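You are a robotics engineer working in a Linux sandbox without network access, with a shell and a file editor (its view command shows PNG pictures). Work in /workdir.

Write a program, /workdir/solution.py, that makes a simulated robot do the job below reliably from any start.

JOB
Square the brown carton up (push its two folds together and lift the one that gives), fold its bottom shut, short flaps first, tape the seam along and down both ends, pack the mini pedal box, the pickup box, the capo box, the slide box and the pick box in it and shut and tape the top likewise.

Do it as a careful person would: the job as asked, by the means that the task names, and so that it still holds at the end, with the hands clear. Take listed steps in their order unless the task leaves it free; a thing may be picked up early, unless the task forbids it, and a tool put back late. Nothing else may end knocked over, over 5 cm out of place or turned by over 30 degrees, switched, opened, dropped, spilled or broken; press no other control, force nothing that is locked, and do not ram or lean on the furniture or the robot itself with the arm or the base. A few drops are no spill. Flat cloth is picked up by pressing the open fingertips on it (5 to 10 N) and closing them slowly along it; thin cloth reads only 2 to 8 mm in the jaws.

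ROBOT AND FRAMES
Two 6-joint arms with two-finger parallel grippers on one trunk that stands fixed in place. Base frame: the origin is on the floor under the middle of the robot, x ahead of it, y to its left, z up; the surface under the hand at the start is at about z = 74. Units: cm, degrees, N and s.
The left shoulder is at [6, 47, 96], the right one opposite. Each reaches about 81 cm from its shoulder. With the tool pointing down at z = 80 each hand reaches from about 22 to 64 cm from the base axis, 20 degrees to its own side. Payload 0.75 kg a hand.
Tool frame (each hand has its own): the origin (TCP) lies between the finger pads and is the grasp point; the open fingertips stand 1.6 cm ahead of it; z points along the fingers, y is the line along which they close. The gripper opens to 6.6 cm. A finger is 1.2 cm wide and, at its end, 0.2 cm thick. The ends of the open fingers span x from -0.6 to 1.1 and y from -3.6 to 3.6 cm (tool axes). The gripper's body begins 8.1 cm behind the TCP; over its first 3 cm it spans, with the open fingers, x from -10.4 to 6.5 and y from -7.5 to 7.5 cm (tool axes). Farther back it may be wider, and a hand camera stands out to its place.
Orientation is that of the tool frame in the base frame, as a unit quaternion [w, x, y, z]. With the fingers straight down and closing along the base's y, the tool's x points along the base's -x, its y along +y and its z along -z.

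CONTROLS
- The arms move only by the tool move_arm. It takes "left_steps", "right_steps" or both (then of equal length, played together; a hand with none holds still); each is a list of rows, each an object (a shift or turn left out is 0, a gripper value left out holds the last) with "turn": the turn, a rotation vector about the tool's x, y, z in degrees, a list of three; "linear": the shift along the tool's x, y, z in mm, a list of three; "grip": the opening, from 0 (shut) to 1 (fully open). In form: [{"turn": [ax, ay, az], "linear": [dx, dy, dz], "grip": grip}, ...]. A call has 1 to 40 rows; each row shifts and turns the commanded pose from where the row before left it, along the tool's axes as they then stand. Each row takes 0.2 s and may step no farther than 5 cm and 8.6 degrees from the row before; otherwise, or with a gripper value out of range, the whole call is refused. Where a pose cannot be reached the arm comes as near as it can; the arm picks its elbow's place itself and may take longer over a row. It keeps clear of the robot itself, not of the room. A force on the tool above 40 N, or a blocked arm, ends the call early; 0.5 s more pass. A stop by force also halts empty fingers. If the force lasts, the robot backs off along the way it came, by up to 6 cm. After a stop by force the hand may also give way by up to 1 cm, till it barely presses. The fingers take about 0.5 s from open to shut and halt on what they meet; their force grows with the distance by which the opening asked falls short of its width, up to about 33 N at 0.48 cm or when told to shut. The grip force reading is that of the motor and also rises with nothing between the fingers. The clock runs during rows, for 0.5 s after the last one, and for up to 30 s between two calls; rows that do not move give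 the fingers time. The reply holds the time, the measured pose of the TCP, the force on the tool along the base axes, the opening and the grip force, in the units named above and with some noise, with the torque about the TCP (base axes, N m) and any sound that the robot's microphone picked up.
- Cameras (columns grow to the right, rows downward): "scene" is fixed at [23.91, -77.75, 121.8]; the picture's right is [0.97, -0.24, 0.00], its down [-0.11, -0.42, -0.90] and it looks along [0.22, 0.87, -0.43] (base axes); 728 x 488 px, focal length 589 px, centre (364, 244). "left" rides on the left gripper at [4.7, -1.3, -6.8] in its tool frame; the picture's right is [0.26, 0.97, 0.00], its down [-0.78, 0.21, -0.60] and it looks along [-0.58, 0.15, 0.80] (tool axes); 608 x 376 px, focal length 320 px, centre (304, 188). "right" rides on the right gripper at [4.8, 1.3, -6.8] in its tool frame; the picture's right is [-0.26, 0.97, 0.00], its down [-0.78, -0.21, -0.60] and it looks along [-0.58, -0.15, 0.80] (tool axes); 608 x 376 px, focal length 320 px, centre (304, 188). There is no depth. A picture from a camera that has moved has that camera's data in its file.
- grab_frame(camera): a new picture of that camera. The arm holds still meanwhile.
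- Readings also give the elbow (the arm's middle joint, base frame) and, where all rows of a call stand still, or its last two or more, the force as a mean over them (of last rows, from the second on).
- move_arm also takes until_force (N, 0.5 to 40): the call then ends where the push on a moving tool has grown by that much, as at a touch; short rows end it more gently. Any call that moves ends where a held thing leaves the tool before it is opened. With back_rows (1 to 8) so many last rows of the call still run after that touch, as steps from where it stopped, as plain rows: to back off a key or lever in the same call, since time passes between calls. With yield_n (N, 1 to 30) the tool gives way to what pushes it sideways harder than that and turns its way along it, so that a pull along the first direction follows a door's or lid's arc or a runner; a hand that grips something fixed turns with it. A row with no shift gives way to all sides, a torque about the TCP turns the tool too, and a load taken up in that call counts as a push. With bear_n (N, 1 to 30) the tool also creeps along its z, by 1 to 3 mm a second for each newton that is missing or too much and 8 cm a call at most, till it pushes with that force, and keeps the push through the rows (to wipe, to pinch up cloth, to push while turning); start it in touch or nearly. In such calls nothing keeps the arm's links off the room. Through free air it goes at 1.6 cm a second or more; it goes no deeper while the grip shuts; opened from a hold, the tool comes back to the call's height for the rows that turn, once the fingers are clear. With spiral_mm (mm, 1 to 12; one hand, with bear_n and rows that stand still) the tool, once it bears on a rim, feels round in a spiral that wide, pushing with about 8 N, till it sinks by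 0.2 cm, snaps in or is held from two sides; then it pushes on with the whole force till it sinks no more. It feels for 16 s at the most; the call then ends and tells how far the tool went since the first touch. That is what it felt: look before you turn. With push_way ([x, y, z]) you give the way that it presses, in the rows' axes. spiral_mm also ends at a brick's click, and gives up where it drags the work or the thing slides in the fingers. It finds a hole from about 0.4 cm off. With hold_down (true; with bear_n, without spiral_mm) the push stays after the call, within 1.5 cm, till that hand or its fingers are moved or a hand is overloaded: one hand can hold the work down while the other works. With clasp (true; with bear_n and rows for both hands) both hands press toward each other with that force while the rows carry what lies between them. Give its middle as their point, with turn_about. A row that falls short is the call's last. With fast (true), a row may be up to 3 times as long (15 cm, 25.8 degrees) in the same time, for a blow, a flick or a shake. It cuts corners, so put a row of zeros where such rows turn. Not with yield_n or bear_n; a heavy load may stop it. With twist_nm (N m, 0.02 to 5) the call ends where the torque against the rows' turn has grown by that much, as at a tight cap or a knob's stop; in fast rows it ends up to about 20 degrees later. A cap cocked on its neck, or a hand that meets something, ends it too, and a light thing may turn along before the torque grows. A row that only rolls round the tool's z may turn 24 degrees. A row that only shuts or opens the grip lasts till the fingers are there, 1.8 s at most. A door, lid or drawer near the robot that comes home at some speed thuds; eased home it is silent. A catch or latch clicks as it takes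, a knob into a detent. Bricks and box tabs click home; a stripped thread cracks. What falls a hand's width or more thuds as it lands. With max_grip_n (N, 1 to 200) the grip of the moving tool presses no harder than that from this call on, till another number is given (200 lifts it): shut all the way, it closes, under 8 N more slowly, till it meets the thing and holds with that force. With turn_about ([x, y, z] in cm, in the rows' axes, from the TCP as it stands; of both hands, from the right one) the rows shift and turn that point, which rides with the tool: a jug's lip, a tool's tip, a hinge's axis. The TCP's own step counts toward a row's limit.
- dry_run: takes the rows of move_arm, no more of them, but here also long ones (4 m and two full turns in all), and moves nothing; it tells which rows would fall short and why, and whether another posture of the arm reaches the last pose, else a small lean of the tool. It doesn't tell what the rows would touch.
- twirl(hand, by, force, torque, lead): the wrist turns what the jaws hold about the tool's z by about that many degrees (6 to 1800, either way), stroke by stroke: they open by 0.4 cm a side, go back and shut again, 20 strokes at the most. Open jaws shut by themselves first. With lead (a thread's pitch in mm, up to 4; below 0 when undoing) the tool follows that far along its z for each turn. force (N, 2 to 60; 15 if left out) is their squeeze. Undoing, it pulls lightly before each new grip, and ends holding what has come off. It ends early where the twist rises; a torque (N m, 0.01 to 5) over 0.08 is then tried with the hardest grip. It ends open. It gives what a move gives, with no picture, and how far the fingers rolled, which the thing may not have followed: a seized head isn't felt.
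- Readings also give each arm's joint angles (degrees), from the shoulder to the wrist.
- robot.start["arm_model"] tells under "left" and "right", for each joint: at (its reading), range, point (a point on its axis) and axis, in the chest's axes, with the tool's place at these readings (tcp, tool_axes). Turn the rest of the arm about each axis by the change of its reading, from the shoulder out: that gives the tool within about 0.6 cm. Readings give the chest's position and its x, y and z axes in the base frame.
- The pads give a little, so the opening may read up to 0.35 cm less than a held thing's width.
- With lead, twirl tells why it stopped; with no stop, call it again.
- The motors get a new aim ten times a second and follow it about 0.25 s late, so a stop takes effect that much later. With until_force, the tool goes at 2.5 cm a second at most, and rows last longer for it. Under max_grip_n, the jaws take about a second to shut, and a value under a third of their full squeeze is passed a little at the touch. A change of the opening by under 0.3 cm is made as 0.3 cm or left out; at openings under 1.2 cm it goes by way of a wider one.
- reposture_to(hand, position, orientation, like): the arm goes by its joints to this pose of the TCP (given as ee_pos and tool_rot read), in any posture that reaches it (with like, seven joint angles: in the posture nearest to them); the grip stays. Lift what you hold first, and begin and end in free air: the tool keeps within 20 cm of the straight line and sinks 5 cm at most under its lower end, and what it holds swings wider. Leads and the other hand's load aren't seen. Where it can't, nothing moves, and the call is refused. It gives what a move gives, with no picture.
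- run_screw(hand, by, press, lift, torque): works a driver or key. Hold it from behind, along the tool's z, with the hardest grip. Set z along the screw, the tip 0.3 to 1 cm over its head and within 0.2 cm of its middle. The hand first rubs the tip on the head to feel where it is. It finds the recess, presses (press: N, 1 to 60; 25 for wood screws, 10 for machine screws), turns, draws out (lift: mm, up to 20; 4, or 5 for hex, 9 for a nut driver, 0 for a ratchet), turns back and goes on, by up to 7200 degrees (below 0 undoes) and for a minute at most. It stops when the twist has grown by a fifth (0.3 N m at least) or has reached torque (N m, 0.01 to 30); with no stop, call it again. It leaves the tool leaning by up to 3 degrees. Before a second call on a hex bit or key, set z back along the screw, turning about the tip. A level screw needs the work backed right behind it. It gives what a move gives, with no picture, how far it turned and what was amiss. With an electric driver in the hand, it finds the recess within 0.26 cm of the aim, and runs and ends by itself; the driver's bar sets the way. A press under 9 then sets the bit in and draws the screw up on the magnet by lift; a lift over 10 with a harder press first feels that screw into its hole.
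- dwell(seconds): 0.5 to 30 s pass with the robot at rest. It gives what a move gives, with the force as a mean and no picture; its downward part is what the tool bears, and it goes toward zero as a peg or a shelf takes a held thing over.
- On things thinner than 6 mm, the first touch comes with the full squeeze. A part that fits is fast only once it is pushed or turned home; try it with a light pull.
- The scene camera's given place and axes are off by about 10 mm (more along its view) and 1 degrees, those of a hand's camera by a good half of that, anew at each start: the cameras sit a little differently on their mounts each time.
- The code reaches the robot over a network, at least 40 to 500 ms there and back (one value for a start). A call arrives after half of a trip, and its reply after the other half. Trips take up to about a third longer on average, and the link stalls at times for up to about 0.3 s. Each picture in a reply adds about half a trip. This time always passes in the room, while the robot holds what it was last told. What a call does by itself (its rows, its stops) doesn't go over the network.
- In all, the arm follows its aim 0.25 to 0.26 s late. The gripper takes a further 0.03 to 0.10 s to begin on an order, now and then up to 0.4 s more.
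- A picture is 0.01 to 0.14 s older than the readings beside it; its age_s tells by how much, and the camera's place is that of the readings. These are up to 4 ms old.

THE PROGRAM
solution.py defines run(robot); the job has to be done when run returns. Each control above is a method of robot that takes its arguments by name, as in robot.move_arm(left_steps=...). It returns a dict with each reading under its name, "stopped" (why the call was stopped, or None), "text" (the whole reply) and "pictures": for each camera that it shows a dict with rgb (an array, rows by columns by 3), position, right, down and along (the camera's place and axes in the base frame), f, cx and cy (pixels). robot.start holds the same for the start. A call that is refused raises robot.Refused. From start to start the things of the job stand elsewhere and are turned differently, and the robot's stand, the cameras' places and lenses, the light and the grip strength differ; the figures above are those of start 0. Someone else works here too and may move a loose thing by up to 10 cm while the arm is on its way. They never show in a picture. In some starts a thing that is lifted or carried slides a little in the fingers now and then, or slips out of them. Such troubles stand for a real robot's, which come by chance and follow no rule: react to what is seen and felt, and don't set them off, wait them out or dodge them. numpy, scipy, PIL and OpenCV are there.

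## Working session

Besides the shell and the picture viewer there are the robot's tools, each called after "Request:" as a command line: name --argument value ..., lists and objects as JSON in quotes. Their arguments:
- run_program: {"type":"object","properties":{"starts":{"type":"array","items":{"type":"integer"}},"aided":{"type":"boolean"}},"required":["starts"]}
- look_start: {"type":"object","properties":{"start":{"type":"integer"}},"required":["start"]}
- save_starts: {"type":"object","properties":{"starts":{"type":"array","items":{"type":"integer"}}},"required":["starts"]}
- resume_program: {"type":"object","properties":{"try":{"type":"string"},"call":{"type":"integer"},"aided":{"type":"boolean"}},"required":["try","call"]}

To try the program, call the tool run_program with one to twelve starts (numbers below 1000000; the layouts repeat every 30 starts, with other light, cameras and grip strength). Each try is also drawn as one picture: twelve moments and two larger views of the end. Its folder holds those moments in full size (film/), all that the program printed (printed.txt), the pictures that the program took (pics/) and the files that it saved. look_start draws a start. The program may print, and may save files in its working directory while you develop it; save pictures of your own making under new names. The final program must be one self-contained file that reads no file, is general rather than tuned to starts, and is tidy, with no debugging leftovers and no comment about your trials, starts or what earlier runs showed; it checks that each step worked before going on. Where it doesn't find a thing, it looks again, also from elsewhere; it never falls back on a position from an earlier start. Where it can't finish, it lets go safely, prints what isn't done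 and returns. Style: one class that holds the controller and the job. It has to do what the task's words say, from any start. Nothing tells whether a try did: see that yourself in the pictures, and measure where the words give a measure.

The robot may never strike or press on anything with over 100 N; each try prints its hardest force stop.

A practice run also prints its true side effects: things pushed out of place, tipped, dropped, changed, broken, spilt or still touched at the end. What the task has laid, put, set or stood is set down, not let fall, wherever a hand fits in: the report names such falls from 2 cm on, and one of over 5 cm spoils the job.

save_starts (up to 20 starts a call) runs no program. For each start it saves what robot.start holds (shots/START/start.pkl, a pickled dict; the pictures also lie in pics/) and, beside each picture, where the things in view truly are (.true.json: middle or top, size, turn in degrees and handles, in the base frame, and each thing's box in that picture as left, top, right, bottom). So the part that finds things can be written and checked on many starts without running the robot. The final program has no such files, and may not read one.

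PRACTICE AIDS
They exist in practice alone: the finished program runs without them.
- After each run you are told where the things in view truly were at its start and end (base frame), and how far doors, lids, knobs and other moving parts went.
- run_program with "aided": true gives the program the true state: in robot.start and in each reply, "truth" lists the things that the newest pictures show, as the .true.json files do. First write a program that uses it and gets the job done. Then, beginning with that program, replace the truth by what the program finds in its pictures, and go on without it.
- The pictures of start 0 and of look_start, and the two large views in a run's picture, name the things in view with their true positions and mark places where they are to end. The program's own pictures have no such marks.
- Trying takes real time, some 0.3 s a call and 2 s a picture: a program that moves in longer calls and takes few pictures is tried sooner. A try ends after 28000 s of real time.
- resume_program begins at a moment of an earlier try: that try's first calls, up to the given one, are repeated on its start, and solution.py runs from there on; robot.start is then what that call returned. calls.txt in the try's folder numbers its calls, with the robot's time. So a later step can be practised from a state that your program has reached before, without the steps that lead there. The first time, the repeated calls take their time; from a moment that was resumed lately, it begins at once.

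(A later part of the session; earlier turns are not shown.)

```bash
cd /workdir && tail -15 src/b_things.py; head -40 src/d_control.py
```

```text
    """The hinge of a flap, with z along the flap and y to its inner side."""
    return wall_frame(carton, k) @ turn('y', 180 * lower) @ shift(0, 0, HINGE_HEIGHT[k]) @ turn('x', -np.asarray(angle))


def carton_solid(carton, without=()):
    """The walls and the flaps, but for the upper flaps that are named."""
    solid = []
    for k in range(4):
        width = 2 * (HALF_WIDTH if k % 2 else HALF_LENGTH)
        solid.append(block(wall_frame(carton, k), width, CARD, 2 * HINGE_HEIGHT[k]))
        for lower, angle in ((False, carton.upper[k]), (True, carton.lower[k])):
            if lower or k not in without:
                solid.append(block(flap_frame(carton, k, angle, lower) @ shift(0, 0, FLAP / 2), width - 0.6, CARD, FLAP))
    return solid


# The balls of a hand that may touch the work, and the clearance beyond which more is of no use.
TIP_BALLS, AMPLE = 16, 2.0
SHORTLIST = 16


def Move(pose, choices, course, opening, cost=0.0):
    """What a hand is to do: pose(*choices, *course) gives a path of tool frames for each choice."""
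    return SimpleNamespace(pose=pose, choices=choices, course=course, opening=opening, cost=cost)


def worth(room):
    """What so much clearance or slack is worth to the planner."""
    return np.minimum(room, AMPLE) + 10 * np.clip(room - 0.5, -0.5, 0)


class CartonPacker:
    """The controller of the two arms, and the job."""

    def __init__(self, robot):
        self.robot = robot
        self.reading = robot.start
        self.errors = {hand: np.zeros(12) for hand in HANDS}
        self.mount = {hand: invert(read_tool(hand, robot.start)) @ read_camera(robot.start['pictures'][hand])
                      for hand in HANDS}
        self.command = {hand: read_tool(hand, robot.start) for hand in HANDS}
        self.aim = {hand: self.joints(hand) for hand in HANDS}
        self.drive = {hand: np.zeros(6) for hand in HANDS}
        self.opening = {hand: OPEN for hand in HANDS}
        self.load = {hand: None for hand in HANDS}
        self.carton = self.gun = self.tray = self.leaflet = self.table = None
        self.boxes, self.packed = {}, []

    # ------------------------------------------------------------ the controller

    def joints(self, hand):
        """The true joint angles, from the last reading."""
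        coarse, fine = read_joints(hand, self.reading), inverse(hand, read_tool(hand, self.reading))
        return (fine if np.abs(fine - coarse).max() < 0.3 else coarse) + self.errors[hand][:6]
```

```bash
cd /workdir && cat src/e_look.py src/f_square.py src/g_carton.py
```

```text
    # ------------------------------------------------------------ looking

    def calibrate(self):
        """Surveys the table, and finds the errors of the arms' readings from what the pictures have in common."""
        shots = []
        for pair in SURVEY:
            self.travel({hand: vec(*q) for hand, q in zip(HANDS, pair)}, rest=1)
            shots += [self.picture(hand) for hand in HANDS]
        found = [features(shot) for shot in shots]
        for rough, blur in ((True, 20), (False, 2)):
            errors, points, counts = adjust_bundle(shots, self.errors, *feature_tracks(shots, found, rough), blur)
            for hand in HANDS:
                self.aim[hand] = self.aim[hand] + (errors[hand] - self.errors[hand])[:6]
            self.errors = errors
            for shot in shots:
                self.place_shot(shot)
        self.see_table(shots, points)

    def look_at(self, place, hands=HANDS, span=40, slants=(25, 40)):
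        """Pictures of a place, from poses near to where the hands are."""
        moves = {}
        for hand in hands:
            def pose(bearing, slant, roll, reach, mount=self.mount[hand]):
                camera = shift(*place) @ lean(bearing, slant) @ turn('z', roll) @ turn('x', -7) @ shift(0, 0, -reach)
                return camera @ invert(mount)

            choices = grid(range(0, 360, 20), slants, range(0, 360, 30), (span, 1.2 * span))
            way = norm(inverse(hand, pose(*choices)) - self.aim[hand])
            moves[hand] = Move(pose, choices, (), OPEN, way / 200 + choices[3] / span)
        poses = self.plan('look', moves)
        self.travel({hand: poses[hand]()[0] for hand in hands},
                    {hand: OPEN for hand in hands if self.load[hand] is None}, rest=1)
        return [self.picture(hand) for hand in hands]

    def look_at_carton(self):
        self.see_carton(self.look_at(origin(self.carton.frame)))

    def look_at_gun(self):
        self.see_gun(self.look_at(origin(self.gun), ('right',), span=32, slants=(10, 25)))

    def look_at_held_gun(self):
        """Shows the gun to the left camera, to find how it sits in the fingers."""
        def show(x, y, bearing, pitch):
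            return stand(x, y, 112, bearing) @ turn('y', pitch) @ turn('x', 90) @ invert(self.gun_in_hand)

        choices = grid((34, 42), (-22, -32), (-60, -40, -20), (70, 90))
        show = self.plan('show the tape gun', {'right': Move(show, choices, (), 2.2)})['right']
        self.travel({'right': show()[0]}, rest=1)
        middle = origin(self.tool('right') @ self.gun_in_hand @ shift(5))
        self.see_held_gun(self.look_at(middle, ('left',), span=34, slants=(55, 70)))

    # ------------------------------------------------------------ squaring the carton up

    @staticmethod
    def stop_pose(ground, bearing, slant, roll, gap=0, up=0):
        """The left hand with its shut fingertips on the table, as a stop for the left fold."""
        tips = lean(bearing, slant) @ turn('z', roll)
        corners = apply(tips, TIP_CORNERS)
        return ground @ shift(-HALF_LENGTH - gap - corners[..., 0].max(-1), 0, up - corners[..., 2].min(-1)) @ tips @ TIPS

    def squaring_place(self):
        """Where the flat carton is to lie, so that the left hand finds room between it and the boxes."""
        yaw = np.clip(yaw_of(ground_of(self.carton)), -94, -84)

        def stop(x, y, bearing, roll, gap):
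            return self.stop_pose(stand(x, y, TABLE, yaw), bearing, 42, roll, gap)

        x, y, bearing, _ = choices = grid(range(27, 44, 2), np.arange(-31, -7, 1.5), (-14, 0, 14), (-90, 90))
        room = self.room_for(stand(x, y, TABLE, yaw), outline([block(shift(8, 0, 1), 38, 26, 0)]), 'carton', 'gun', 'handle')
        cost = np.hypot(x - 38, y + 11) / 20 + (bearing / 35) ** 2 + np.maximum(2 - room[:, None], 0)
        move = Move(stop, choices, (vec(1.5),), 0, cost)
        found = self.plan('square the carton up', {'left': move}, skip=('carton', 'table'), mind_other=False)['left']
        return stand(found.args[0][0], found.args[1][0], TABLE, yaw)

    def make_room(self):
        """Drags the gun aside if it is in the way of the flat carton, or of the right hand at its fold."""
        goal, flat = self.squaring_place(), carton_solid(lying_carton(np.eye(4), 2))
        swept = moved(glide(ground_of(self.carton), goal, ramp(0.2, 1)), flat) + moved(goal, [block(shift(29, 0, 3), 8, 8, 6)])
        guns = shift(0, -np.arange(0, 25.0))[:, None] @ self.gun
        room = distance(apply(guns, outline(GUN_HEAD + GUN_HANDLE)), swept).min((1, 2))
        away = np.argmax(np.minimum(room, 2.5) - np.arange(len(room)) / 1000)
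        if away > 1:
            self.drag_gun(guns[away, 0])

    def slide_carton(self, goal, at=10, loops=2, radius=2):
        """Presses two fingertips on the flat carton and draws it over the table."""
        start = ground_of(self.carton)

        def press(bearing, slant, roll, share, up):
            swirl = shift(radius * sin(360 * loops * share), radius * (cos(360 * loops * share) - 1) / 2)
            tips = glide(start, goal, share) @ swirl @ shift(at, 0, 1.2 + 0.6 * sin(slant) + up)
            return tips @ lean(bearing, slant) @ turn('z', roll) @ TIPS

        _, slant, _ = choices = grid(range(0, 360, 30), (0, 12, 24, 36), (0, 180))
        move = Move(press, choices, (vec(0, 0, 0.5, 1, 1), vec(6, 0, 0, 0, 6)), OPEN, slant / 40)
        (hand, press), = self.plan('slide the carton', *[{hand: move} for hand in HANDS], skip=('carton',), touch=('table',)).items()
        self.park(OTHER[hand])
        self.begin({hand: press}, OPEN, 0, 6)
        self.follow({hand: press(0, vec(1, 0.2))})
        self.follow({hand: press(ramp(0, 1, count=32), 0.2)}, rest=1, bear_n=8)
        self.note('slid')
        self.follow({hand: press(1, 6)}, step=2.5, free=True)
        self.carton = lying_carton(goal, 2)

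    def place_flat_carton(self):
        for _ in range(3):
            goal = self.squaring_place()
            off = step_between(ground_of(self.carton), goal)
            if norm(off[:2]) < 2.2 and abs(off[5]) < 4:
                break
            self.slide_carton(goal)
            self.look_at_carton()

    def plan_squaring(self, ground, first):
        """The left hand as a stop, and the right one with the edge of its outer finger at the right fold."""
        opening = 5.5

        def lifter(aside, roll, shear, gap=0, up=0):
            edge = shift(HALF_LENGTH + 2 * HALF_WIDTH * cos(shear) + gap, aside, CARD + 2 * HALF_WIDTH * sin(shear) + up)
            return ground @ edge @ lean(180, 16) @ shift(-opening / 2) @ turn('z', roll) @ TIPS

        bearing, slant, roll = stops = grid(range(-21, 36, 7), (40, 44), np.r_[-114:-65:6, 66:115:6])
        corners = apply(lean(bearing, slant) @ turn('z', roll), TIP_CORNERS)[:, 0]
        lead = corners[np.arange(len(corners)), corners[..., 0].argmax(-1), 2] - corners[..., 2].min(-1)
        lifters, shears = grid((-1, 0, 1), (-90, 90)), vec(first, first, 50, 82, 82, 105, 135)
        course = vec(1.5, 1, -0.6, 0, 3, 12, 14), vec(6, 0, 0, 0, 6, 12, 16)
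        moves = {'left': Move(partial(self.stop_pose, ground), stops, course, 0,
                              np.abs(bearing) / 40 - slant / 20 + 8 * np.abs(lead - 0.45)[:, None]),
                 'right': Move(lifter, lifters, (shears, np.r_[1, [0] * 6], np.r_[6, [0] * 6]), opening, np.abs(lifters[0]) / 4)}
        poses = self.plan('square the carton up', moves, touch=('table', 'carton'), carton=carton_solid(lying_carton(ground, shears)))
        self.travel({'left': poses['left'](1.5, 6)[0], 'right': poses['right'](first, 1.5, 6)[0]}, {'left': 0, 'right': opening})
        return poses['left'], poses['right']

    def open_folds(self, ground, stop, lifter, level):
        """Pushes the two folds together and lifts the right one, and tells whether the carton gave.

        It gives only to the very edges of the fingertips, set level with its creases; so the right
        hand first feels for the table.
        """
        def edge(hand, pose, *place):
            return origin(invert(ground) @ self.tool(hand) @ invert(pose[0]) @ ground @ shift(*place))

        def fold():
            return edge('right', lifter(0), HALF_LENGTH + 2 * HALF_WIDTH, 0, CARD)

        def span():
            return norm(fold() - edge('left', stop(0, 0), -HALF_LENGTH, 0, CARD))

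        flat = CARD + 2 * HALF_WIDTH * sin(2)
        self.follow({'left': stop(vec(1.5, 1.1), vec(1.8, 0.8)), 'right': lifter(2, vec(1.5, 1.1), vec(1, 0))}, rest=1, free=True)
        self.follow({'left': stop(0.7, -0.4), 'right': lifter(2, 1.1, -flat - 0.4)}, step=0.3, rest=1)
        up = level = level + np.clip(fold()[2], -0.3, 0.3)
        for left, right, above in ((0.7, vec(1.1, 1, 0.7), vec(0.6, 0.2, 0)), (0.1, 0.2, 0)):
            self.follow({'left': stop(left, -0.4), 'right': lifter(2, right, up + above)}, step=0.25, rest=1)
            up -= fold()[2] - flat - level
        self.follow({'left': stop(-0.6, -0.4), 'right': lifter(2, -0.6, up)}, step=0.3, rest=1)
        shut, shears = span(), ramp(2, 29, count=8)
        self.note('squeezed', level, up, shut, self.reading['right_finger_force'])
        # Till it gives, the carton tilts as a whole, and its fold swings wider than an opening wall would.
        gaps = np.sqrt(38 ** 2 - (2 * HALF_WIDTH * sin(shears)) ** 2) - 2 * HALF_LENGTH - 2 * HALF_WIDTH * cos(shears) - 0.6
        self.follow({'right': lifter(shears, gaps, up)}, step=0.8, rest=1)
        for gap in gaps[-1] - np.arange(0.5, 3.1, 0.5):
            self.follow({'right': lifter(29, gap, up)}, step=0.3, rest=1)
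            push = self.reading['right_finger_force']
            self.note('squeezed', gap, span(), push)
            if span() < shut - 0.65 - push / 30:
                return True
            if push > 10:
                break
        self.follow({'right': lifter(shears[::-1], np.r_[gaps[:0:-1], 1], up)}, step=1.5)
        self.follow({'left': stop(vec(1, 1), vec(0.3, 6)), 'right': lifter(2, vec(1, 1), vec(1, 6))}, step=2.5, free=True)
        return False

    def raise_walls(self, level):
        """Opens the carton, and carries its right fold so far over that the walls stay upright."""
        ground, first = ground_of(self.carton), self.carton.shear
        stop, lifter = self.plan_squaring(ground, first)
        if first >= 12:
            self.follow({'left': stop(vec(1.5, 1, -0.3), vec(1.5, -0.3, -0.3)), 'right': lifter(first, vec(1.5, 1, -0.3), -0.6)})
        elif self.open_folds(ground, stop, lifter, level):
            first = 33
        else:
            return
        self.follow({'left': stop(-0.2, -0.3), 'right': lifter(ramp(first, 80, count=14), 0, -0.4)})
        self.follow({'right': lifter(80, 0, -0.4)}, rest=10, bear_n=8, hold_down=True)
        self.note('upright', self.reading['right_finger_force'])
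        self.follow({'left': stop(vec(1, 3, 12, 14), vec(0.5, 6, 12, 16))}, step=2.5, free=True)
        self.note('left gone')
        self.follow({'right': lifter(ramp(80, 137, count=12), 0, -0.4)}, bear_n=8, hold_down=True)
        self.note('over')
        self.wait(10)
        self.follow({'right': lifter(ramp(137, 84, count=12), 0, -0.4)}, step=1.5, bear_n=6)
        self.note('back')
        self.follow({'right': lifter(84, vec(0.8, 2, 3), vec(0.5, 2, 8))}, step=2, free=True)
        self.carton = lying_carton(ground, 82)

    def square_up(self):
        for level in (-0.05, -0.25, 0.1, -0.05, -0.25, 0.1):
            if self.carton.shear < 12:
                self.place_flat_carton()
            self.raise_walls(level)
            self.look_at_carton()
            if self.carton.shear > 72:
                return
        raise Trouble('the carton does not stay square')

    # ------------------------------------------------------------ standing it up and closing it

    def room_for(self, frames, points, *skip):
        """How far a thing, given by points in its frame, keeps from the rest along each of its paths."""
        return distance(apply(frames, points), self.around('table', *skip)).min((-1, -2))

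    def work_place(self, height):
        """Where the carton is to stand: on the table, clear of the other things, and handy for taping."""
        x, y, yaw = grid(np.arange(30, 48.0), np.arange(-28, -3.0), range(-55, -24, 5))
        frames = stand(x, y, height, yaw)
        corners = apply(frames, outline([block(shift(0, 0, TABLE + 7 - height), 23, 17, 14)], 5))
        solids = self.around('table', 'carton') + moved(self.gun_home, GUN_HEAD + GUN_HANDLE)
        room = np.minimum(distance(corners, solids).min((1, 2)) - 1.5, corners[..., 0].min((1, 2)) - self.table[0] + 1)
        reach = slack('right', seam_tools(frames, invert(gun_grip(GUN_DROOP)), *SEAM))
        cost = np.hypot(x - 37, (y + 14) / 1.5) + np.abs(yaw + 40) / 5
        return frames[np.argmax(10 * np.minimum(room, 1.5) + 10 * np.minimum(reach, 1.5) - cost[:, 0]), 0]

    def stand_up(self):
        """Takes the carton by its uppermost bottom flap, and stands it on its top flaps."""
        start, goal, carton = self.carton.frame, self.work_place(ON_FLAPS), self.carton
        heading, points = yaw_of(start), outline(carton_solid(changed(carton, frame=np.eye(4))))

        def carried(half_turns, lift, share):
            tilt, moving = 90 * np.clip(1.1 - share / 0.6, 0, 1), np.clip((share - 0.1) / 0.8, 0, 1)
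            height = (ON_FLAPS - TABLE) * cos(tilt) + (start[2, 3] - TABLE) * sin(tilt)
            x, y = (start[k, 3] + (goal[k, 3] - start[k, 3]) * moving for k in (0, 1))
            yaw = heading + (yaw_of(goal) + 180 * half_turns - heading) * np.clip((share - 0.2) / 0.7, 0, 1)
            return stand(x, y, TABLE + height + lift * np.minimum(1, 10 * np.minimum(share, 1 - share)), yaw) @ turn('x', tilt)

        def pinch(half_turns, lift, along, skew, pitch, roll, share, back=0):
            flap = flap_frame(changed(carton, frame=carried(half_turns, lift, share)), 2, -pitch * np.clip(1 - 4 * share, 0, 1))
            return flap @ shift(along, 0, FLAP - 2.3) @ turn('y', 180 + skew) @ turn('z', roll) @ shift(0, 0, -back)

        choices = grid((-1, 0, 1), (3, 10), (-5, 0, 5), range(-50, 51, 20), (0, 7, 14), (0, 180))
        half_turns, lift, along, skew, pitch, _ = choices
        shares = np.linspace(0, 1, 11)
        tight = np.clip(1.5 - self.room_for(carried(half_turns, lift, shares[1:-1]), points, 'carton'), 0, 9)[:, None]
        cost = 2 * tight + lift / 30 + np.abs(along) / 8 + np.abs(skew) / 100 + pitch / 14 + np.abs(half_turns) / 5
        move = Move(pinch, choices, (np.r_[0, shares, 1], np.r_[7, 0 * shares, 7]), 4, cost)
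        self.park('left')
        pinch = self.plan('stand the carton up', {'right': move}, skip=('carton',))['right']
        self.travel({'right': pinch(0, 7)[0]}, {'right': 4})
        self.follow({'right': pinch(0)}, rest=1)
        self.grip(right=0)
        self.note('pinch', self.width('right'))
        if not 0.1 < self.width('right') < 0.9:
            raise Trouble('the flap is not between the fingers')
        self.follow({'right': pinch(np.linspace(0, 1, 41))}, step=1.8, rest=2)
        self.note('stood', self.width('right'))
        self.grip(right=4)
        self.follow({'right': pinch(1, 8)}, step=2, free=True)
        self.carton = new_carton(goal, 85)

    def park(self, *hands):
        self.travel({hand: REST[hand] for hand in hands})

    def both(self, poses, *course):
        return {hand: pose(*course) for hand, pose in poses.items()}

    def begin(self, poses, opening, *course):
        """Takes the hands through free air to a point of their course."""
        self.travel({hand: pose(*course)[0] for hand, pose in poses.items()}, dict.fromkeys(poses, opening))

    def carry_carton(self, purpose, ways, tilts):
        """Clasps the carton's ends between the fingertips of both hands, and takes it along one of the ways.

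        A way gives the carton's frames for shares of it. The hands go on pointing down as the carton rolls.
        """
        points, shares = outline(carton_solid(changed(self.carton, frame=np.eye(4)))), np.linspace(0, 1, 17)
        height = -1.5 if min(self.carton.lower) < 45 else 1.5

        def clasp(end, way, first, middle, last, roll, share, gap=0, up=0):
            frame = way(share)
            tilt = frame[..., 2, 2] * np.where(share < 0.5, first, last) + frame[..., 2, 1] * middle
            tips = turn('z', end) @ shift(HALF_LENGTH + CARD + 0.6 * np.abs(sin(tilt)) + gap, 0, height)
            return shift(0, 0, up) @ frame @ tips @ lean(180, 90 - tilt) @ turn('z', roll) @ TIPS

        first, middle, last, _ = choices = grid(tilts, (-40, -20, 0, 20, 40), tilts, (0, 180))
        course = np.r_[0, shares, 1], np.r_[3, 0 * shares, 3], np.r_[6, 0 * shares, 6]
        variants = []
        for way in ways:
            tight = max(0, 1.5 - self.room_for(way(shares[1:-1]), points, 'carton', *self.packed))
            variants.append({hand: Move(partial(clasp, end, way), choices, course, OPEN, 2 * tight + (first + np.abs(middle) + last) / 100)
                             for hand, end in zip(HANDS, (180, 0))})
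        poses = self.plan(purpose, *variants, skip=('carton',))
        way = poses['left'].args[1]

        def squeezed(share):
            tools = self.both(poses, share)
            return {hand: pressing(hand, tools[hand], tools[hand] @ invert(TIPS), force * way(share)[..., :3, 0])
                    for hand, force in zip(HANDS, (8, -8))}

        self.begin(poses, OPEN, 0, 3, 6)
        self.follow(self.both(poses, 0, vec(3, 0.5)), step=1.5)
        self.follow(squeezed(vec(0)), step=0.5, rest=1)
        self.note('clasped')
        self.follow(squeezed(np.linspace(0, 0.5, 25)), step=1.5)
        self.note('half')
        self.follow(squeezed(np.linspace(0.5, 1, 25)), step=1.5, rest=2)
        self.note('carried')
        self.follow(self.both(poses, 1, vec(0.5, 3, 3), vec(0, 0, 6)), free=True)

    def turn_over(self):
        """Rolls the carton over in the air, and sets it down on its taped bottom."""
        start, goal = self.carton.frame, self.packing_place()

        def way(roll, x, y, yaw, share):
            rolled = roll * np.clip((share - 0.12) / 0.76, 0, 1)
            out = np.clip(np.minimum(share, 1 - share) / 0.3, 0, 1)
            level = glide(start, goal, share)
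            level = glide(level, stand(x, y, 0, yaw), out)
            low = 8.4 * np.abs(sin(rolled)) + np.maximum((ON_FLAPS - TABLE) * cos(rolled), (TABLE - ON_BOTTOM) * cos(rolled))
            high = np.maximum(low + 3, np.interp(share, (0.5, 0.9), (19, 8)))
            z = TABLE + low + (high - low) * np.clip(np.minimum(share, 1 - share) / 0.12, 0, 1)
            return stand(level[..., 0, 3], level[..., 1, 3], z, yaw_of(level)) @ turn('x', rolled)

        self.carry_carton('turn the carton over', [partial(way, *middle) for middle in itertools.product(
            (180, -180), (33, 38), (-12, -20), (-25, -45, -90))], (25, 40, 55))
        self.carton = new_carton(goal, lower=[90] * 4)

    def move_carton(self, goal):
        self.carry_carton('move the carton', [partial(glide, self.carton.frame, goal)], (25, 35, 45, 55))
        self.carton = changed(self.carton, frame=goal)

    def flap_tip(self, k, angle, reach, out, up, side=1):
        """A level frame where fingertips meet an upper flap's outer (side 1) or inner face, with x toward that face.

        Where the flap leans toward the fingers, they meet its edge with their tapered sides.
        """
        carton = changed(self.carton, shear=90)
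        tip = origin(flap_frame(carton, k, angle) @ shift(0, -0.4 * side, reach))
        early = (FLAP - reach) * np.maximum((0.5 - 0.2 * side) * cos(angle) - side * sin(angle), 0)
        return stand(tip[..., 0], tip[..., 1], tip[..., 2] + up, yaw_of(wall_frame(carton, k)) + 90 * side) @ shift(-early - out)

    def with_flaps(self, walls, angles):
        """The carton with two of its upper flaps at an angle, or going through several."""
        return changed(self.carton, upper=[angles if k in walls else a for k, a in enumerate(self.carton.upper)])

    def fold_short_flaps(self):
        """Pushes both short flaps in together, and so far down that they come to rest about level."""
        first = min(self.carton.upper[1::2])

        def push(k, tilt, slant, more, roll, angle, out=0, up=0):
            tip = self.flap_tip(k, angle, np.interp(angle, (60, 120, 150), (6, 4.5, 3.3)), out, up)
            return tip @ turn('x', tilt) @ lean(0, slant + more * np.interp(angle, (90, 135), (1, 0))) @ turn('z', roll) @ TIPS

        tilt, slant, more, roll = choices = grid((-18, -9, 0, 9, 18), (3, 8, 13, 17, 22), (0, 18), (-90, 0, 90, 180))
        # Leaning farther, the finger's tapered side would meet the crease.
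        cost = 9 * (slant > np.select([roll == 0, roll == 180], [22, 17], 13)) + np.abs(tilt) / 40 + slant / 60
        course = vec(first, first, first, 50, 95, 142), vec(2.5, 2.5, 0, 0, 0, 0), vec(6, 0, 0, 0, 0, 0)
        moves = {hand: Move(partial(push, k), choices, course, 0, cost) for hand, k in zip(HANDS, (3, 1))}
        poses = self.plan('fold the short flaps', moves, touch=('carton',), skip=self.packed,
                          carton=carton_solid(self.with_flaps((1, 3), course[0])))
        self.begin(poses, 0, first, 2.5, 6)
        self.follow(self.both(poses, first, vec(2.5, 0)), step=1.5)
        self.follow(self.both(poses, ramp(first, 165, count=20)), step=1)
        self.wait(10)
        self.note('shorts')
        self.follow(self.both(poses, ramp(165, 60, count=7)), step=1.5)
        self.follow(self.both(poses, 60, 2, 6), step=2.5, free=True)
        self.carton = changed(self.with_flaps((1, 3), 85), shear=90)

    def bend_flaps(self, walls, pushed, rest):
        """Pushes two facing flaps in or out together, and holds them till their creases have set."""
        side = np.sign(pushed)
        first = side * min(side * self.carton.upper[k] for k in walls)

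        def push(k, bearing, slant, roll, angle, out=0, up=0):
            return self.flap_tip(k, angle, 6.4, out, up, side) @ lean(bearing, slant) @ turn('z', roll) @ TIPS

        bearing, slant, roll = choices = grid(range(-140, 141, 20), (12, 22, 32, 44, 54), (-90, 0, 90, 180))
        course = vec(first, first, first, 45 * side, 90 * side), vec(2, 2, 0, 0, 0), vec(6, 0, 0, 0, 0)
        cost = np.abs(bearing) / 300 + np.maximum(-slant * cos(bearing) - 8, 0) / 10 + (roll % 180) / 300
        moves = {hand: Move(partial(push, k), choices, course, 0, cost) for hand, k in zip(HANDS, walls)}
        poses = self.plan('bend the flaps', moves, touch=('carton',), carton=carton_solid(self.with_flaps(walls, course[0])))
        self.begin(poses, 0, first, 2, 6)
        self.follow(self.both(poses, first, vec(2, 0)), step=1.5)
        self.follow(self.both(poses, ramp(first, 35 * side, count=8)), step=0.8, rest=12 * (side > 0))
        self.note('half')
        self.follow(self.both(poses, ramp(35 * side, pushed, count=8)), step=1)
        self.wait(10)
        self.note('bent')
        self.follow(self.both(poses, ramp(pushed, 35 * side)), step=1.5)
        self.follow(self.both(poses, 35 * side, 1, 5), step=2.5, free=True)
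        self.carton = self.with_flaps(walls, rest)
```

```bash
cd /workdir && cat src/h_tape.py src/i_pack.py src/y_steps.py tmp/flip.py
```

```text
    # ------------------------------------------------------------ the tape gun

    def drag_gun(self, goal):
        """Takes the gun by its handle and draws it over the table."""
        def take(slant, skew, roll, share, back=0):
            way = origin(goal) - origin(self.gun)
            gun = shift(share * way[0], share * way[1]) @ self.gun
            return gun @ gun_grip(slant, skew) @ turn('z', roll) @ shift(0, 0, -back)

        slant, skew, _ = choices = grid((0, 10), (-10, 0, 10), (0, 180))
        move = Move(take, choices, (vec(0, 0, 1, 1), vec(8, 0, 0, 8)), 5.4, np.abs(skew) / 8)
        take = self.plan('move the tape gun', {'right': move}, skip=('gun', 'handle'), touch=('table',))['right']
        self.grasp_handle(take)
        self.follow({'right': take(1)}, rest=1)
        self.grip(right=5.4)
        self.gun = take(1)[0] @ turn('z', -take.args[2][0]) @ invert(gun_grip(take.args[0][0]))
        self.follow({'right': take(1, 8)}, step=2.5, free=True)

    def grasp_handle(self, take):
        self.travel({'right': take(0, 8)[0]}, {'right': 5.4})
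        self.follow({'right': take(0)}, step=1.5, rest=1)
        self.grip(right=0)
        self.note('handle', self.width('right'))
        if not 1.7 < self.width('right') < 2.6:
            raise Trouble('the handle is not between the fingers')

    def plan_tilt(self, gun, purpose):
        """The right hand's way to the gun's handle, and on with it till the gun hangs against the hand."""
        def take(slant, skew, share, back=0, up=0):
            skewed = gun @ gun_grip(0, skew) @ invert(gun_grip(0))
            tilted = skewed @ shift(15.2, 0, -2.9) @ turn('y', 40 * share) @ shift(-15.2, 0, 2.9)
            return shift(0, 0, up) @ tilted @ gun_grip(slant + (GUN_DROOP - slant) * share) @ shift(0, 0, -back)

        slant, skew = choices = grid((0, 8, 16, 24), range(-15, 16, 5))
        course = vec(0, 0, 0.5, 1, 1), vec(8, 0, 0, 0, 0), vec(0, 0, 0, 0, 8)
        load, self.load['right'] = self.load['right'], None
        try:
            move = Move(take, choices, course, 5.4, np.abs(skew) / 12 - slant / 60)
            return self.plan(purpose, {'right': move}, skip=('gun', 'handle'), touch=('table',))['right']
        finally:
            self.load['right'] = load

    def lift_gun(self):
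        take = self.plan_tilt(self.gun, 'take the tape gun')
        self.grasp_handle(take)
        self.follow({'right': take(ramp(0, 1.05, count=8))}, step=1.5, rest=2, max_grip_n=12)
        self.follow({'right': take(1.05)}, rest=4, max_grip_n=200)
        self.follow({'right': take(1, 0, 8)}, step=1.5, rest=1, free=True)
        self.gun = None
        self.hold_gun(gun_grip(GUN_DROOP))

    def hold_gun(self, grip):
        self.gun_in_hand = invert(grip)
        self.load['right'] = outline(moved(self.gun_in_hand, GUN_HEAD + GUN_HANDLE), 5)

    def lay_gun_down(self, goal):
        """Sets the gun's head on the table, and lowers the handle, which turns in the fingers."""
        take = self.plan_tilt(goal, 'lay the tape gun down')
        self.travel({'right': take(1, 0, 8)[0]})
        self.follow({'right': take(ramp(1, 0, count=8))}, step=1, rest=2)
        self.note('laid')
        self.load['right'], self.gun = None, goal
        self.grip(right=5.4)
        self.follow({'right': take(0, 8)}, step=2, free=True)

    def gun_tools(self, *course):
        return seam_tools(self.carton.frame, self.gun_in_hand, *course)

    def tape_seam(self):
        """Tapes up one end, along the seam and down the other end, while the left hand holds the carton."""
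        top, end = self.carton.frame @ shift(0, 0, HINGE_HEIGHT[0] + CARD / 2), HALF_LENGTH + CARD + ROLLER_RADIUS
        shut = carton_solid(changed(self.carton, upper=[90] * 4))

        def hold(along, aside, bearing, slant, roll, up, back=0):
            return top @ shift(along, aside, up) @ lean(bearing, slant) @ shift(0, 0, -back) @ turn('z', roll) @ TIPS

        def roll_along(*course):
            return Move(lambda _, *course: self.gun_tools(*course)[None], grid((0,)), course, 2.2)

        choices = grid((-7, -5, -3), (0,), (-30, -15, 0, 15), (25, 35, 45, 55), (0, 180))
        first = {'left': Move(hold, choices, (vec(8, 4, 0, 0, 0, 7), vec(0, 0, 0, 0, 0, 8)), OPEN,
                              np.abs(choices[0] + 3) / 8 + np.abs(choices[2]) / 40),
                 'right': roll_along(vec(20, 20, end + 2, end + 2, 5, 5), vec(0, 0, -5, 3, 3, 3), vec(*[100] * 4, 92, 92))}
        choices = grid((-4, 0, 4), (6,), range(-135, -29, 15), (35, 45, 55), (0, 180))
        second = {'left': Move(hold, choices, (vec(4, 0, 0, 0, 0, 0), vec(6, 0, 0, 0, 0, 0)), 4, np.abs(choices[0]) / 8),
                  'right': roll_along(vec(5, 5, -4, -end, -end - 2.5, -end - 5), vec(3, 3, 3, 3.5, -4.5, 0), vec(92, 92, 65, 35, 30, 65))}
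        hold, brace = (self.plan(purpose, moves, touch=('carton',), carton=shut)['left']
                       for purpose, moves in (('hold the flaps shut', first), ('hold the carton', second)))

        def roll(*points, step=0.8):
            along, above, pitch, on, down = [ramp(*values, count=3) for values in zip(*points)]
            tools = self.gun_tools(along, above, pitch)
            forces = origin(turn('z', yaw_of(top)) @ shift(-on, 0, -down))
            self.follow({'right': pressing('right', tools, tools @ self.gun_in_hand @ ROLLER, forces)}, step=step, swing=4)
            self.note('roll', points[-1], 'read', roller(), 'aim', origin(invert(top) @ self.aimed('right') @ self.gun_in_hand @ ROLLER))

        def roller():
            return origin(invert(top) @ self.tool('right') @ self.gun_in_hand @ ROLLER)

        self.travel({'left': hold(8)[0], 'right': self.gun_tools(20, 0, 100)}, {'left': OPEN})
        self.follow({'left': hold(vec(5, 1))}, step=0.8)
        self.follow({'left': pressing('left', hold(0.5), hold(0.5) @ invert(TIPS), vec(0, 0, -15))}, step=0.7, rest=1, openings={'left': 4.5})
        self.carton = changed(self.carton, upper=[90] * 4)
        self.note('held')
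        roll((end + 3, -5.5, 102, 0, 0), (end, -5.5, 102, 0, 0), step=1.5)
        roll((end, -5.5, 102, 8, 0), (end, -1, 102, 8, -2))
        wall = roller()[0]
        for above in np.arange(0, 3.6, 0.5):
            roll((end, above, 102, 7, -2))
            if roller()[0] < wall - 1:
                break
        high = roller()[2]
        roll((end - 2, high, 102, 0, 4), (end - 2.5, high, 100, 1, 7))
        roll((end - 2.5, high, 100, 1, 7), (5, high, 92, 2, 7))
        self.follow({'left': hold(vec(2, 7), vec(0, 8))}, step=1.5, free=True)
        self.travel({'left': brace(4, 6)[0]}, {'left': 4})
        self.follow({'left': join(brace(vec(3, 0.6)), pressing('left', brace(0.4), brace(0.4) @ invert(TIPS), vec(0, 0, -12)))}, step=1, rest=1)
        roll((5, high, 92, 2, 7), (-4, high, 65, 2, 7))
        roll((-4, high, 65, 2, 7), (-end + 3, high, 38, 1, 7))
        roll((-end + 3, high, 38, 1, 7), (-end + 0.5, high - 0.2, 36, 2, 6), (-end - 0.6, 0.6, 34, 1, 3), (-end - 0.8, -1.4, 33, 0, 1))
        roll((-end, -1.4, 32, -10, 1))
        roll((-end, -1.4, 32, -10, 2), (-end, -3.5, 31, -10, 2))
        roll((-end, -3.5, 31, -10, 2), (-end, -5.5, 30, -10, 2))
        self.cut(roll, end)
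        self.follow({'left': brace(vec(2, 4), vec(0, 6))}, step=2, free=True)

    def cut(self, roll, end):
        roll((-end, -5.5, 30, -9, 2), (-end - 0.6, -6, 30, 0, 0), (-end - 0.6, -8.3, 34, 0, 0))
        roll((-end - 0.6, -8.3, 34, 0, 0), (-end, -8.3, 47, -5, 0))
        roll((-end, -8.3, 47, -5, 0), (-end - 2, -8.3, 62, -5, 0))
        roll((-end - 2, -8.3, 62, -5, 0), (-end - 6, -6, 60, 0, 0))
        roll((-end - 6, -6, 60, 0, 0), (-end - 7, 4, 60, 0, 0))

    # ------------------------------------------------------------ packing

    def staging_room(self, cartons):
        """Places on the table where a box can change hands, and the room that each has beside each opened carton."""
        x, y = grid(np.arange(24, 50, 1.5), np.arange(-14, 20, 1.5))
        places = np.c_[x, y, np.full(len(x), TABLE + 1)]
        reach = np.minimum(*[62 - norm(places[:, :2] - SHOULDER[hand][:2]) for hand in HANDS])
        room = np.minimum.reduce([reach / 2, x[:, 0] - self.table[0] - 4, distance(places, self.around('table', 'carton', *BOXES)) - 5])
        shadow = [block(np.eye(4), 34, 16, 99), block(np.eye(4), 22, 28, 99)]
        return places, np.minimum(room, (distance(apply(invert(cartons), places), shadow) - 8) / 2)

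    def packing_place(self):
        """Where the carton has room to spread its flaps, and leaves room for the boxes to change hands."""
        x, y, yaw = grid(np.arange(31, 46, 2), np.arange(-31, -8, 1.5), range(-55, -29, 8))
        frames = stand(x, y, ON_BOTTOM, yaw)
        spread = outline(carton_solid(new_carton(np.eye(4), upper=[-80] * 4, lower=[90] * 4)), 6)
        room = np.minimum(self.room_for(frames, spread, 'carton') - 1.5,
                          x[:, 0] - self.table[0] - 11 * cos(yaw[:, 0]) + 8 * sin(yaw[:, 0]) + 1)
        staging = self.staging_room(frames[:, 0])[1].max(-1)
        cost = np.hypot(x - 37, (y + 14) / 1.5) + np.abs(yaw + 40) / 5
        return frames[np.argmax(10 * np.minimum(room, 1) + 5 * np.minimum(staging, 1.5) - cost[:, 0]), 0]

    def box_move(self, name, start, goal, high):
        """A hand's ways to take a box by its sides and set it down; `start` gives where the box is."""
        _, width, height = BOXES[name].size

        def hold(slant, roll, half_turn, tilt_start, tilt_goal, placed, up=0):
            placed = np.asarray(placed)
            tilt = np.where(placed, tilt_goal, tilt_start)
            box = np.where(placed[..., None, None], goal @ turn('z', half_turn), start())
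            tips = shift(0, 0, max(height / 2 - 1.9, 1 - height / 2)) @ lean(0, slant) @ turn('z', roll)
            return shift(0, 0, up + width / 2 * np.abs(sin(tilt))) @ box @ turn('x', tilt) @ tips @ TIPS

        tilts = (-14, -7, 0, 7, 14)
        slant, _, _, tilt_start, tilt_goal = choices = grid((-45, -33, -22, -14, -7, 0, 7, 14, 22, 33, 45), (0, 180), (0, 180), tilts, tilts)
        cost = np.abs(slant) / 60 + np.abs(tilt_start) / 9 + np.abs(tilt_goal) / 20
        return Move(hold, choices, (vec(0, 0, 1, 1), vec(9, 0, 0, high)), width + 1, cost)

    def spot_of(self, name):
        along, across, above = BOXES[name].spot
        return self.carton.frame @ shift(along, across, 1.5 * CARD - HINGE_HEIGHT[0] + above + BOXES[name].size[2] / 2)

    def transfer(self, hand, name, hold, high):
        """Picks a box up and sets it down."""
        width = BOXES[name].size[1]
        self.travel({hand: hold(0, 9)[0]}, {hand: min(width + 2.4, OPEN)}, rest=1)
        self.see_box(name, [self.picture(hand)])
        self.follow({hand: hold(0, vec(5, 0))}, step=1.5, rest=1)
        self.grip(**{hand: 0})
        self.note('gripped', name, self.width(hand))
        if not -0.5 < self.width(hand) - width < 0.3:
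            raise Trouble(f'the {name} is not between the fingers')
        in_hand = invert(hold(0)[0]) @ self.boxes[name]
        self.follow({hand: hold(0, 9)}, step=2, free=True)
        self.load[hand] = outline([block(in_hand, *BOXES[name].size)], 4)
        del self.boxes[name]
        self.travel({hand: hold(1, high)[0]})
        self.follow({hand: hold(1, vec(high / 2 + 1, 2))}, step=2)
        self.follow({hand: hold(1, 0)}, step=0.7, rest=1)
        self.note('down', name)
        self.load[hand], self.boxes[name] = None, hold(1)[0] @ in_hand
        self.grip(**{hand: width + 0.7})
        self.follow({hand: hold(1, vec(2, high))}, step=1.5, free=True)

    def stage(self, name):
        """The left hand puts a box where the right one can take it."""
        places, room = self.staging_room(self.carton.frame)
        x, y, _ = places[np.argmax(room)]
        options = {'skip': (name, *self.packed), 'touch': ('table', 'tray', 'carton'), 'mind_other': False}
        best = []
        for yaw in range(0, 180, 30):
            goal = stand(x, y, TABLE + BOXES[name].size[2] / 2, yaw)
            bring = self.weigh({'left': self.box_move(name, lambda: self.boxes[name], goal, 7)}, **options)
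            pack = self.weigh({'right': self.box_move(name, lambda: goal, self.spot_of(name), 17)}, **options)
            fit = self.room_for(goal[None], outline([block(np.eye(4), *BOXES[name].size)]), name)
            best.append((bring.score + pack.score + worth(fit), goal))
        goal = max(best, key=lambda entry: entry[0])[1]
        self.park('right')
        move = self.box_move(name, lambda: self.boxes[name], goal, 7)
        self.transfer('left', name, self.plan(f'fetch the {name}', {'left': move}, **options)['left'], 7)
        self.park('left')

    def pack(self, name):
        self.stage(name)
        move = self.box_move(name, lambda: self.boxes[name], self.spot_of(name), 17)
        hold = self.plan(f'pack the {name}', {'right': move}, skip=(name, *self.packed), touch=('table', 'tray', 'carton'))['right']
        self.transfer('right', name, hold, 17)
        self.packed.append(name)
        self.note('packed', name)

    # ------------------------------------------------------------ the job

    def steps(self):
        look, left = self.look_at_carton, lambda: self.see_carton(self.look_at(origin(self.carton.frame), ('left',)))
        seal = lambda n: [('short' + n, self.fold_short_flaps), ('look', look), ('long' + n, lambda: self.bend_flaps((2, 0), 106, 53))]
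        tape = lambda n: [('lookgun', self.look_at_gun), ('gun' + n, self.lift_gun), ('inhand' + n, self.look_at_held_gun), ('look', left),
                          ('tape' + n, self.tape_seam), ('down' + n, lambda: self.lay_gun_down(self.gun_home)), ('look', look)]
        return ([('calibrate', self.calibrate), ('room', self.make_room), ('place', self.place_flat_carton), ('square', self.square_up),
                 ('stand', self.stand_up), ('look', look)] + seal('') + tape('') + [
                    ('flip', self.turn_over), ('look', look), ('outlong', lambda: self.bend_flaps((2, 0), -105, -48)), ('look', look),
                    ('outshort', lambda: self.bend_flaps((3, 1), -105, -48)), ('look', look)]
                + [(name.split()[-2], partial(self.pack, name)) for name in BOXES] + [('look', look)] + seal('2')
                + [('look', look), ('drag', lambda: self.move_carton(self.work_place(ON_BOTTOM)))] + tape('2'))
import sys; sys.argv=sys.argv[:1]
exec(open('/workdir/dev/mock.py').read().split("if __name__")[0])
j=trial(0,False,'down'); start=j.carton.frame; goal=j.packing_place(); print(pose_text(start),pose_text(goal))
def way(roll,x,y,z,yaw,yaw2,share):
    goal=stand(x+2,y-2,ON_BOTTOM,yaw2)
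    rolled=roll*np.interp(share,(.25,.75),(0,1)); out=np.interp(share,(.06,.25,.75,.94),(0,1,1,0))
    ends=glide(start,goal,np.round(share))
    level=glide(ends,stand(x,y,z,yaw),out)
    return shift(0,0,np.interp(share,(0,.06,.25,.75,.94,1),(0,3,0,0,4,0)))@level@turn('x',rolled)
def clasp(end, way, first, middle, last, roll, share, gap=0, up=0):
    frame = way(share)
    tilt = frame[..., 2, 2] * np.where(share < 0.5, first, last) + frame[..., 2, 1] * middle
    tips = turn('z', end) @ shift(HALF_LENGTH + CARD + 0.6 * np.abs(sin(tilt)) + gap, 0, -1.5)
    return shift(0, 0, up) @ frame @ tips @ lean(180, 90 - tilt) @ turn('z', roll) @ TIPS
ch=grid((20,35,50,60),(-40,-20,0,20,40),(20,35,50,60),(0,180)); sh=np.linspace(0,1,25); R=[]
for m in itertools.product((180,-180),(35,),(-8,-18),(93,103),(-50,-75,-90,-105),(-60,-80,-100)):
    r=[]
    for h,end in zip(HANDS,(180,0)):
        b=j.judge(h,clasp(end,partial(way,*m),*ch,sh),OPEN,0,False,skip=('carton',))[0]; r+=[round(b[1],1),[int(c[b[2],0]) for c in ch]]
    R.append((min(r[0],r[2]),m,r))
for x in sorted(R,key=lambda x:-x[0])[:14]: print(x[1],*x[2])
```

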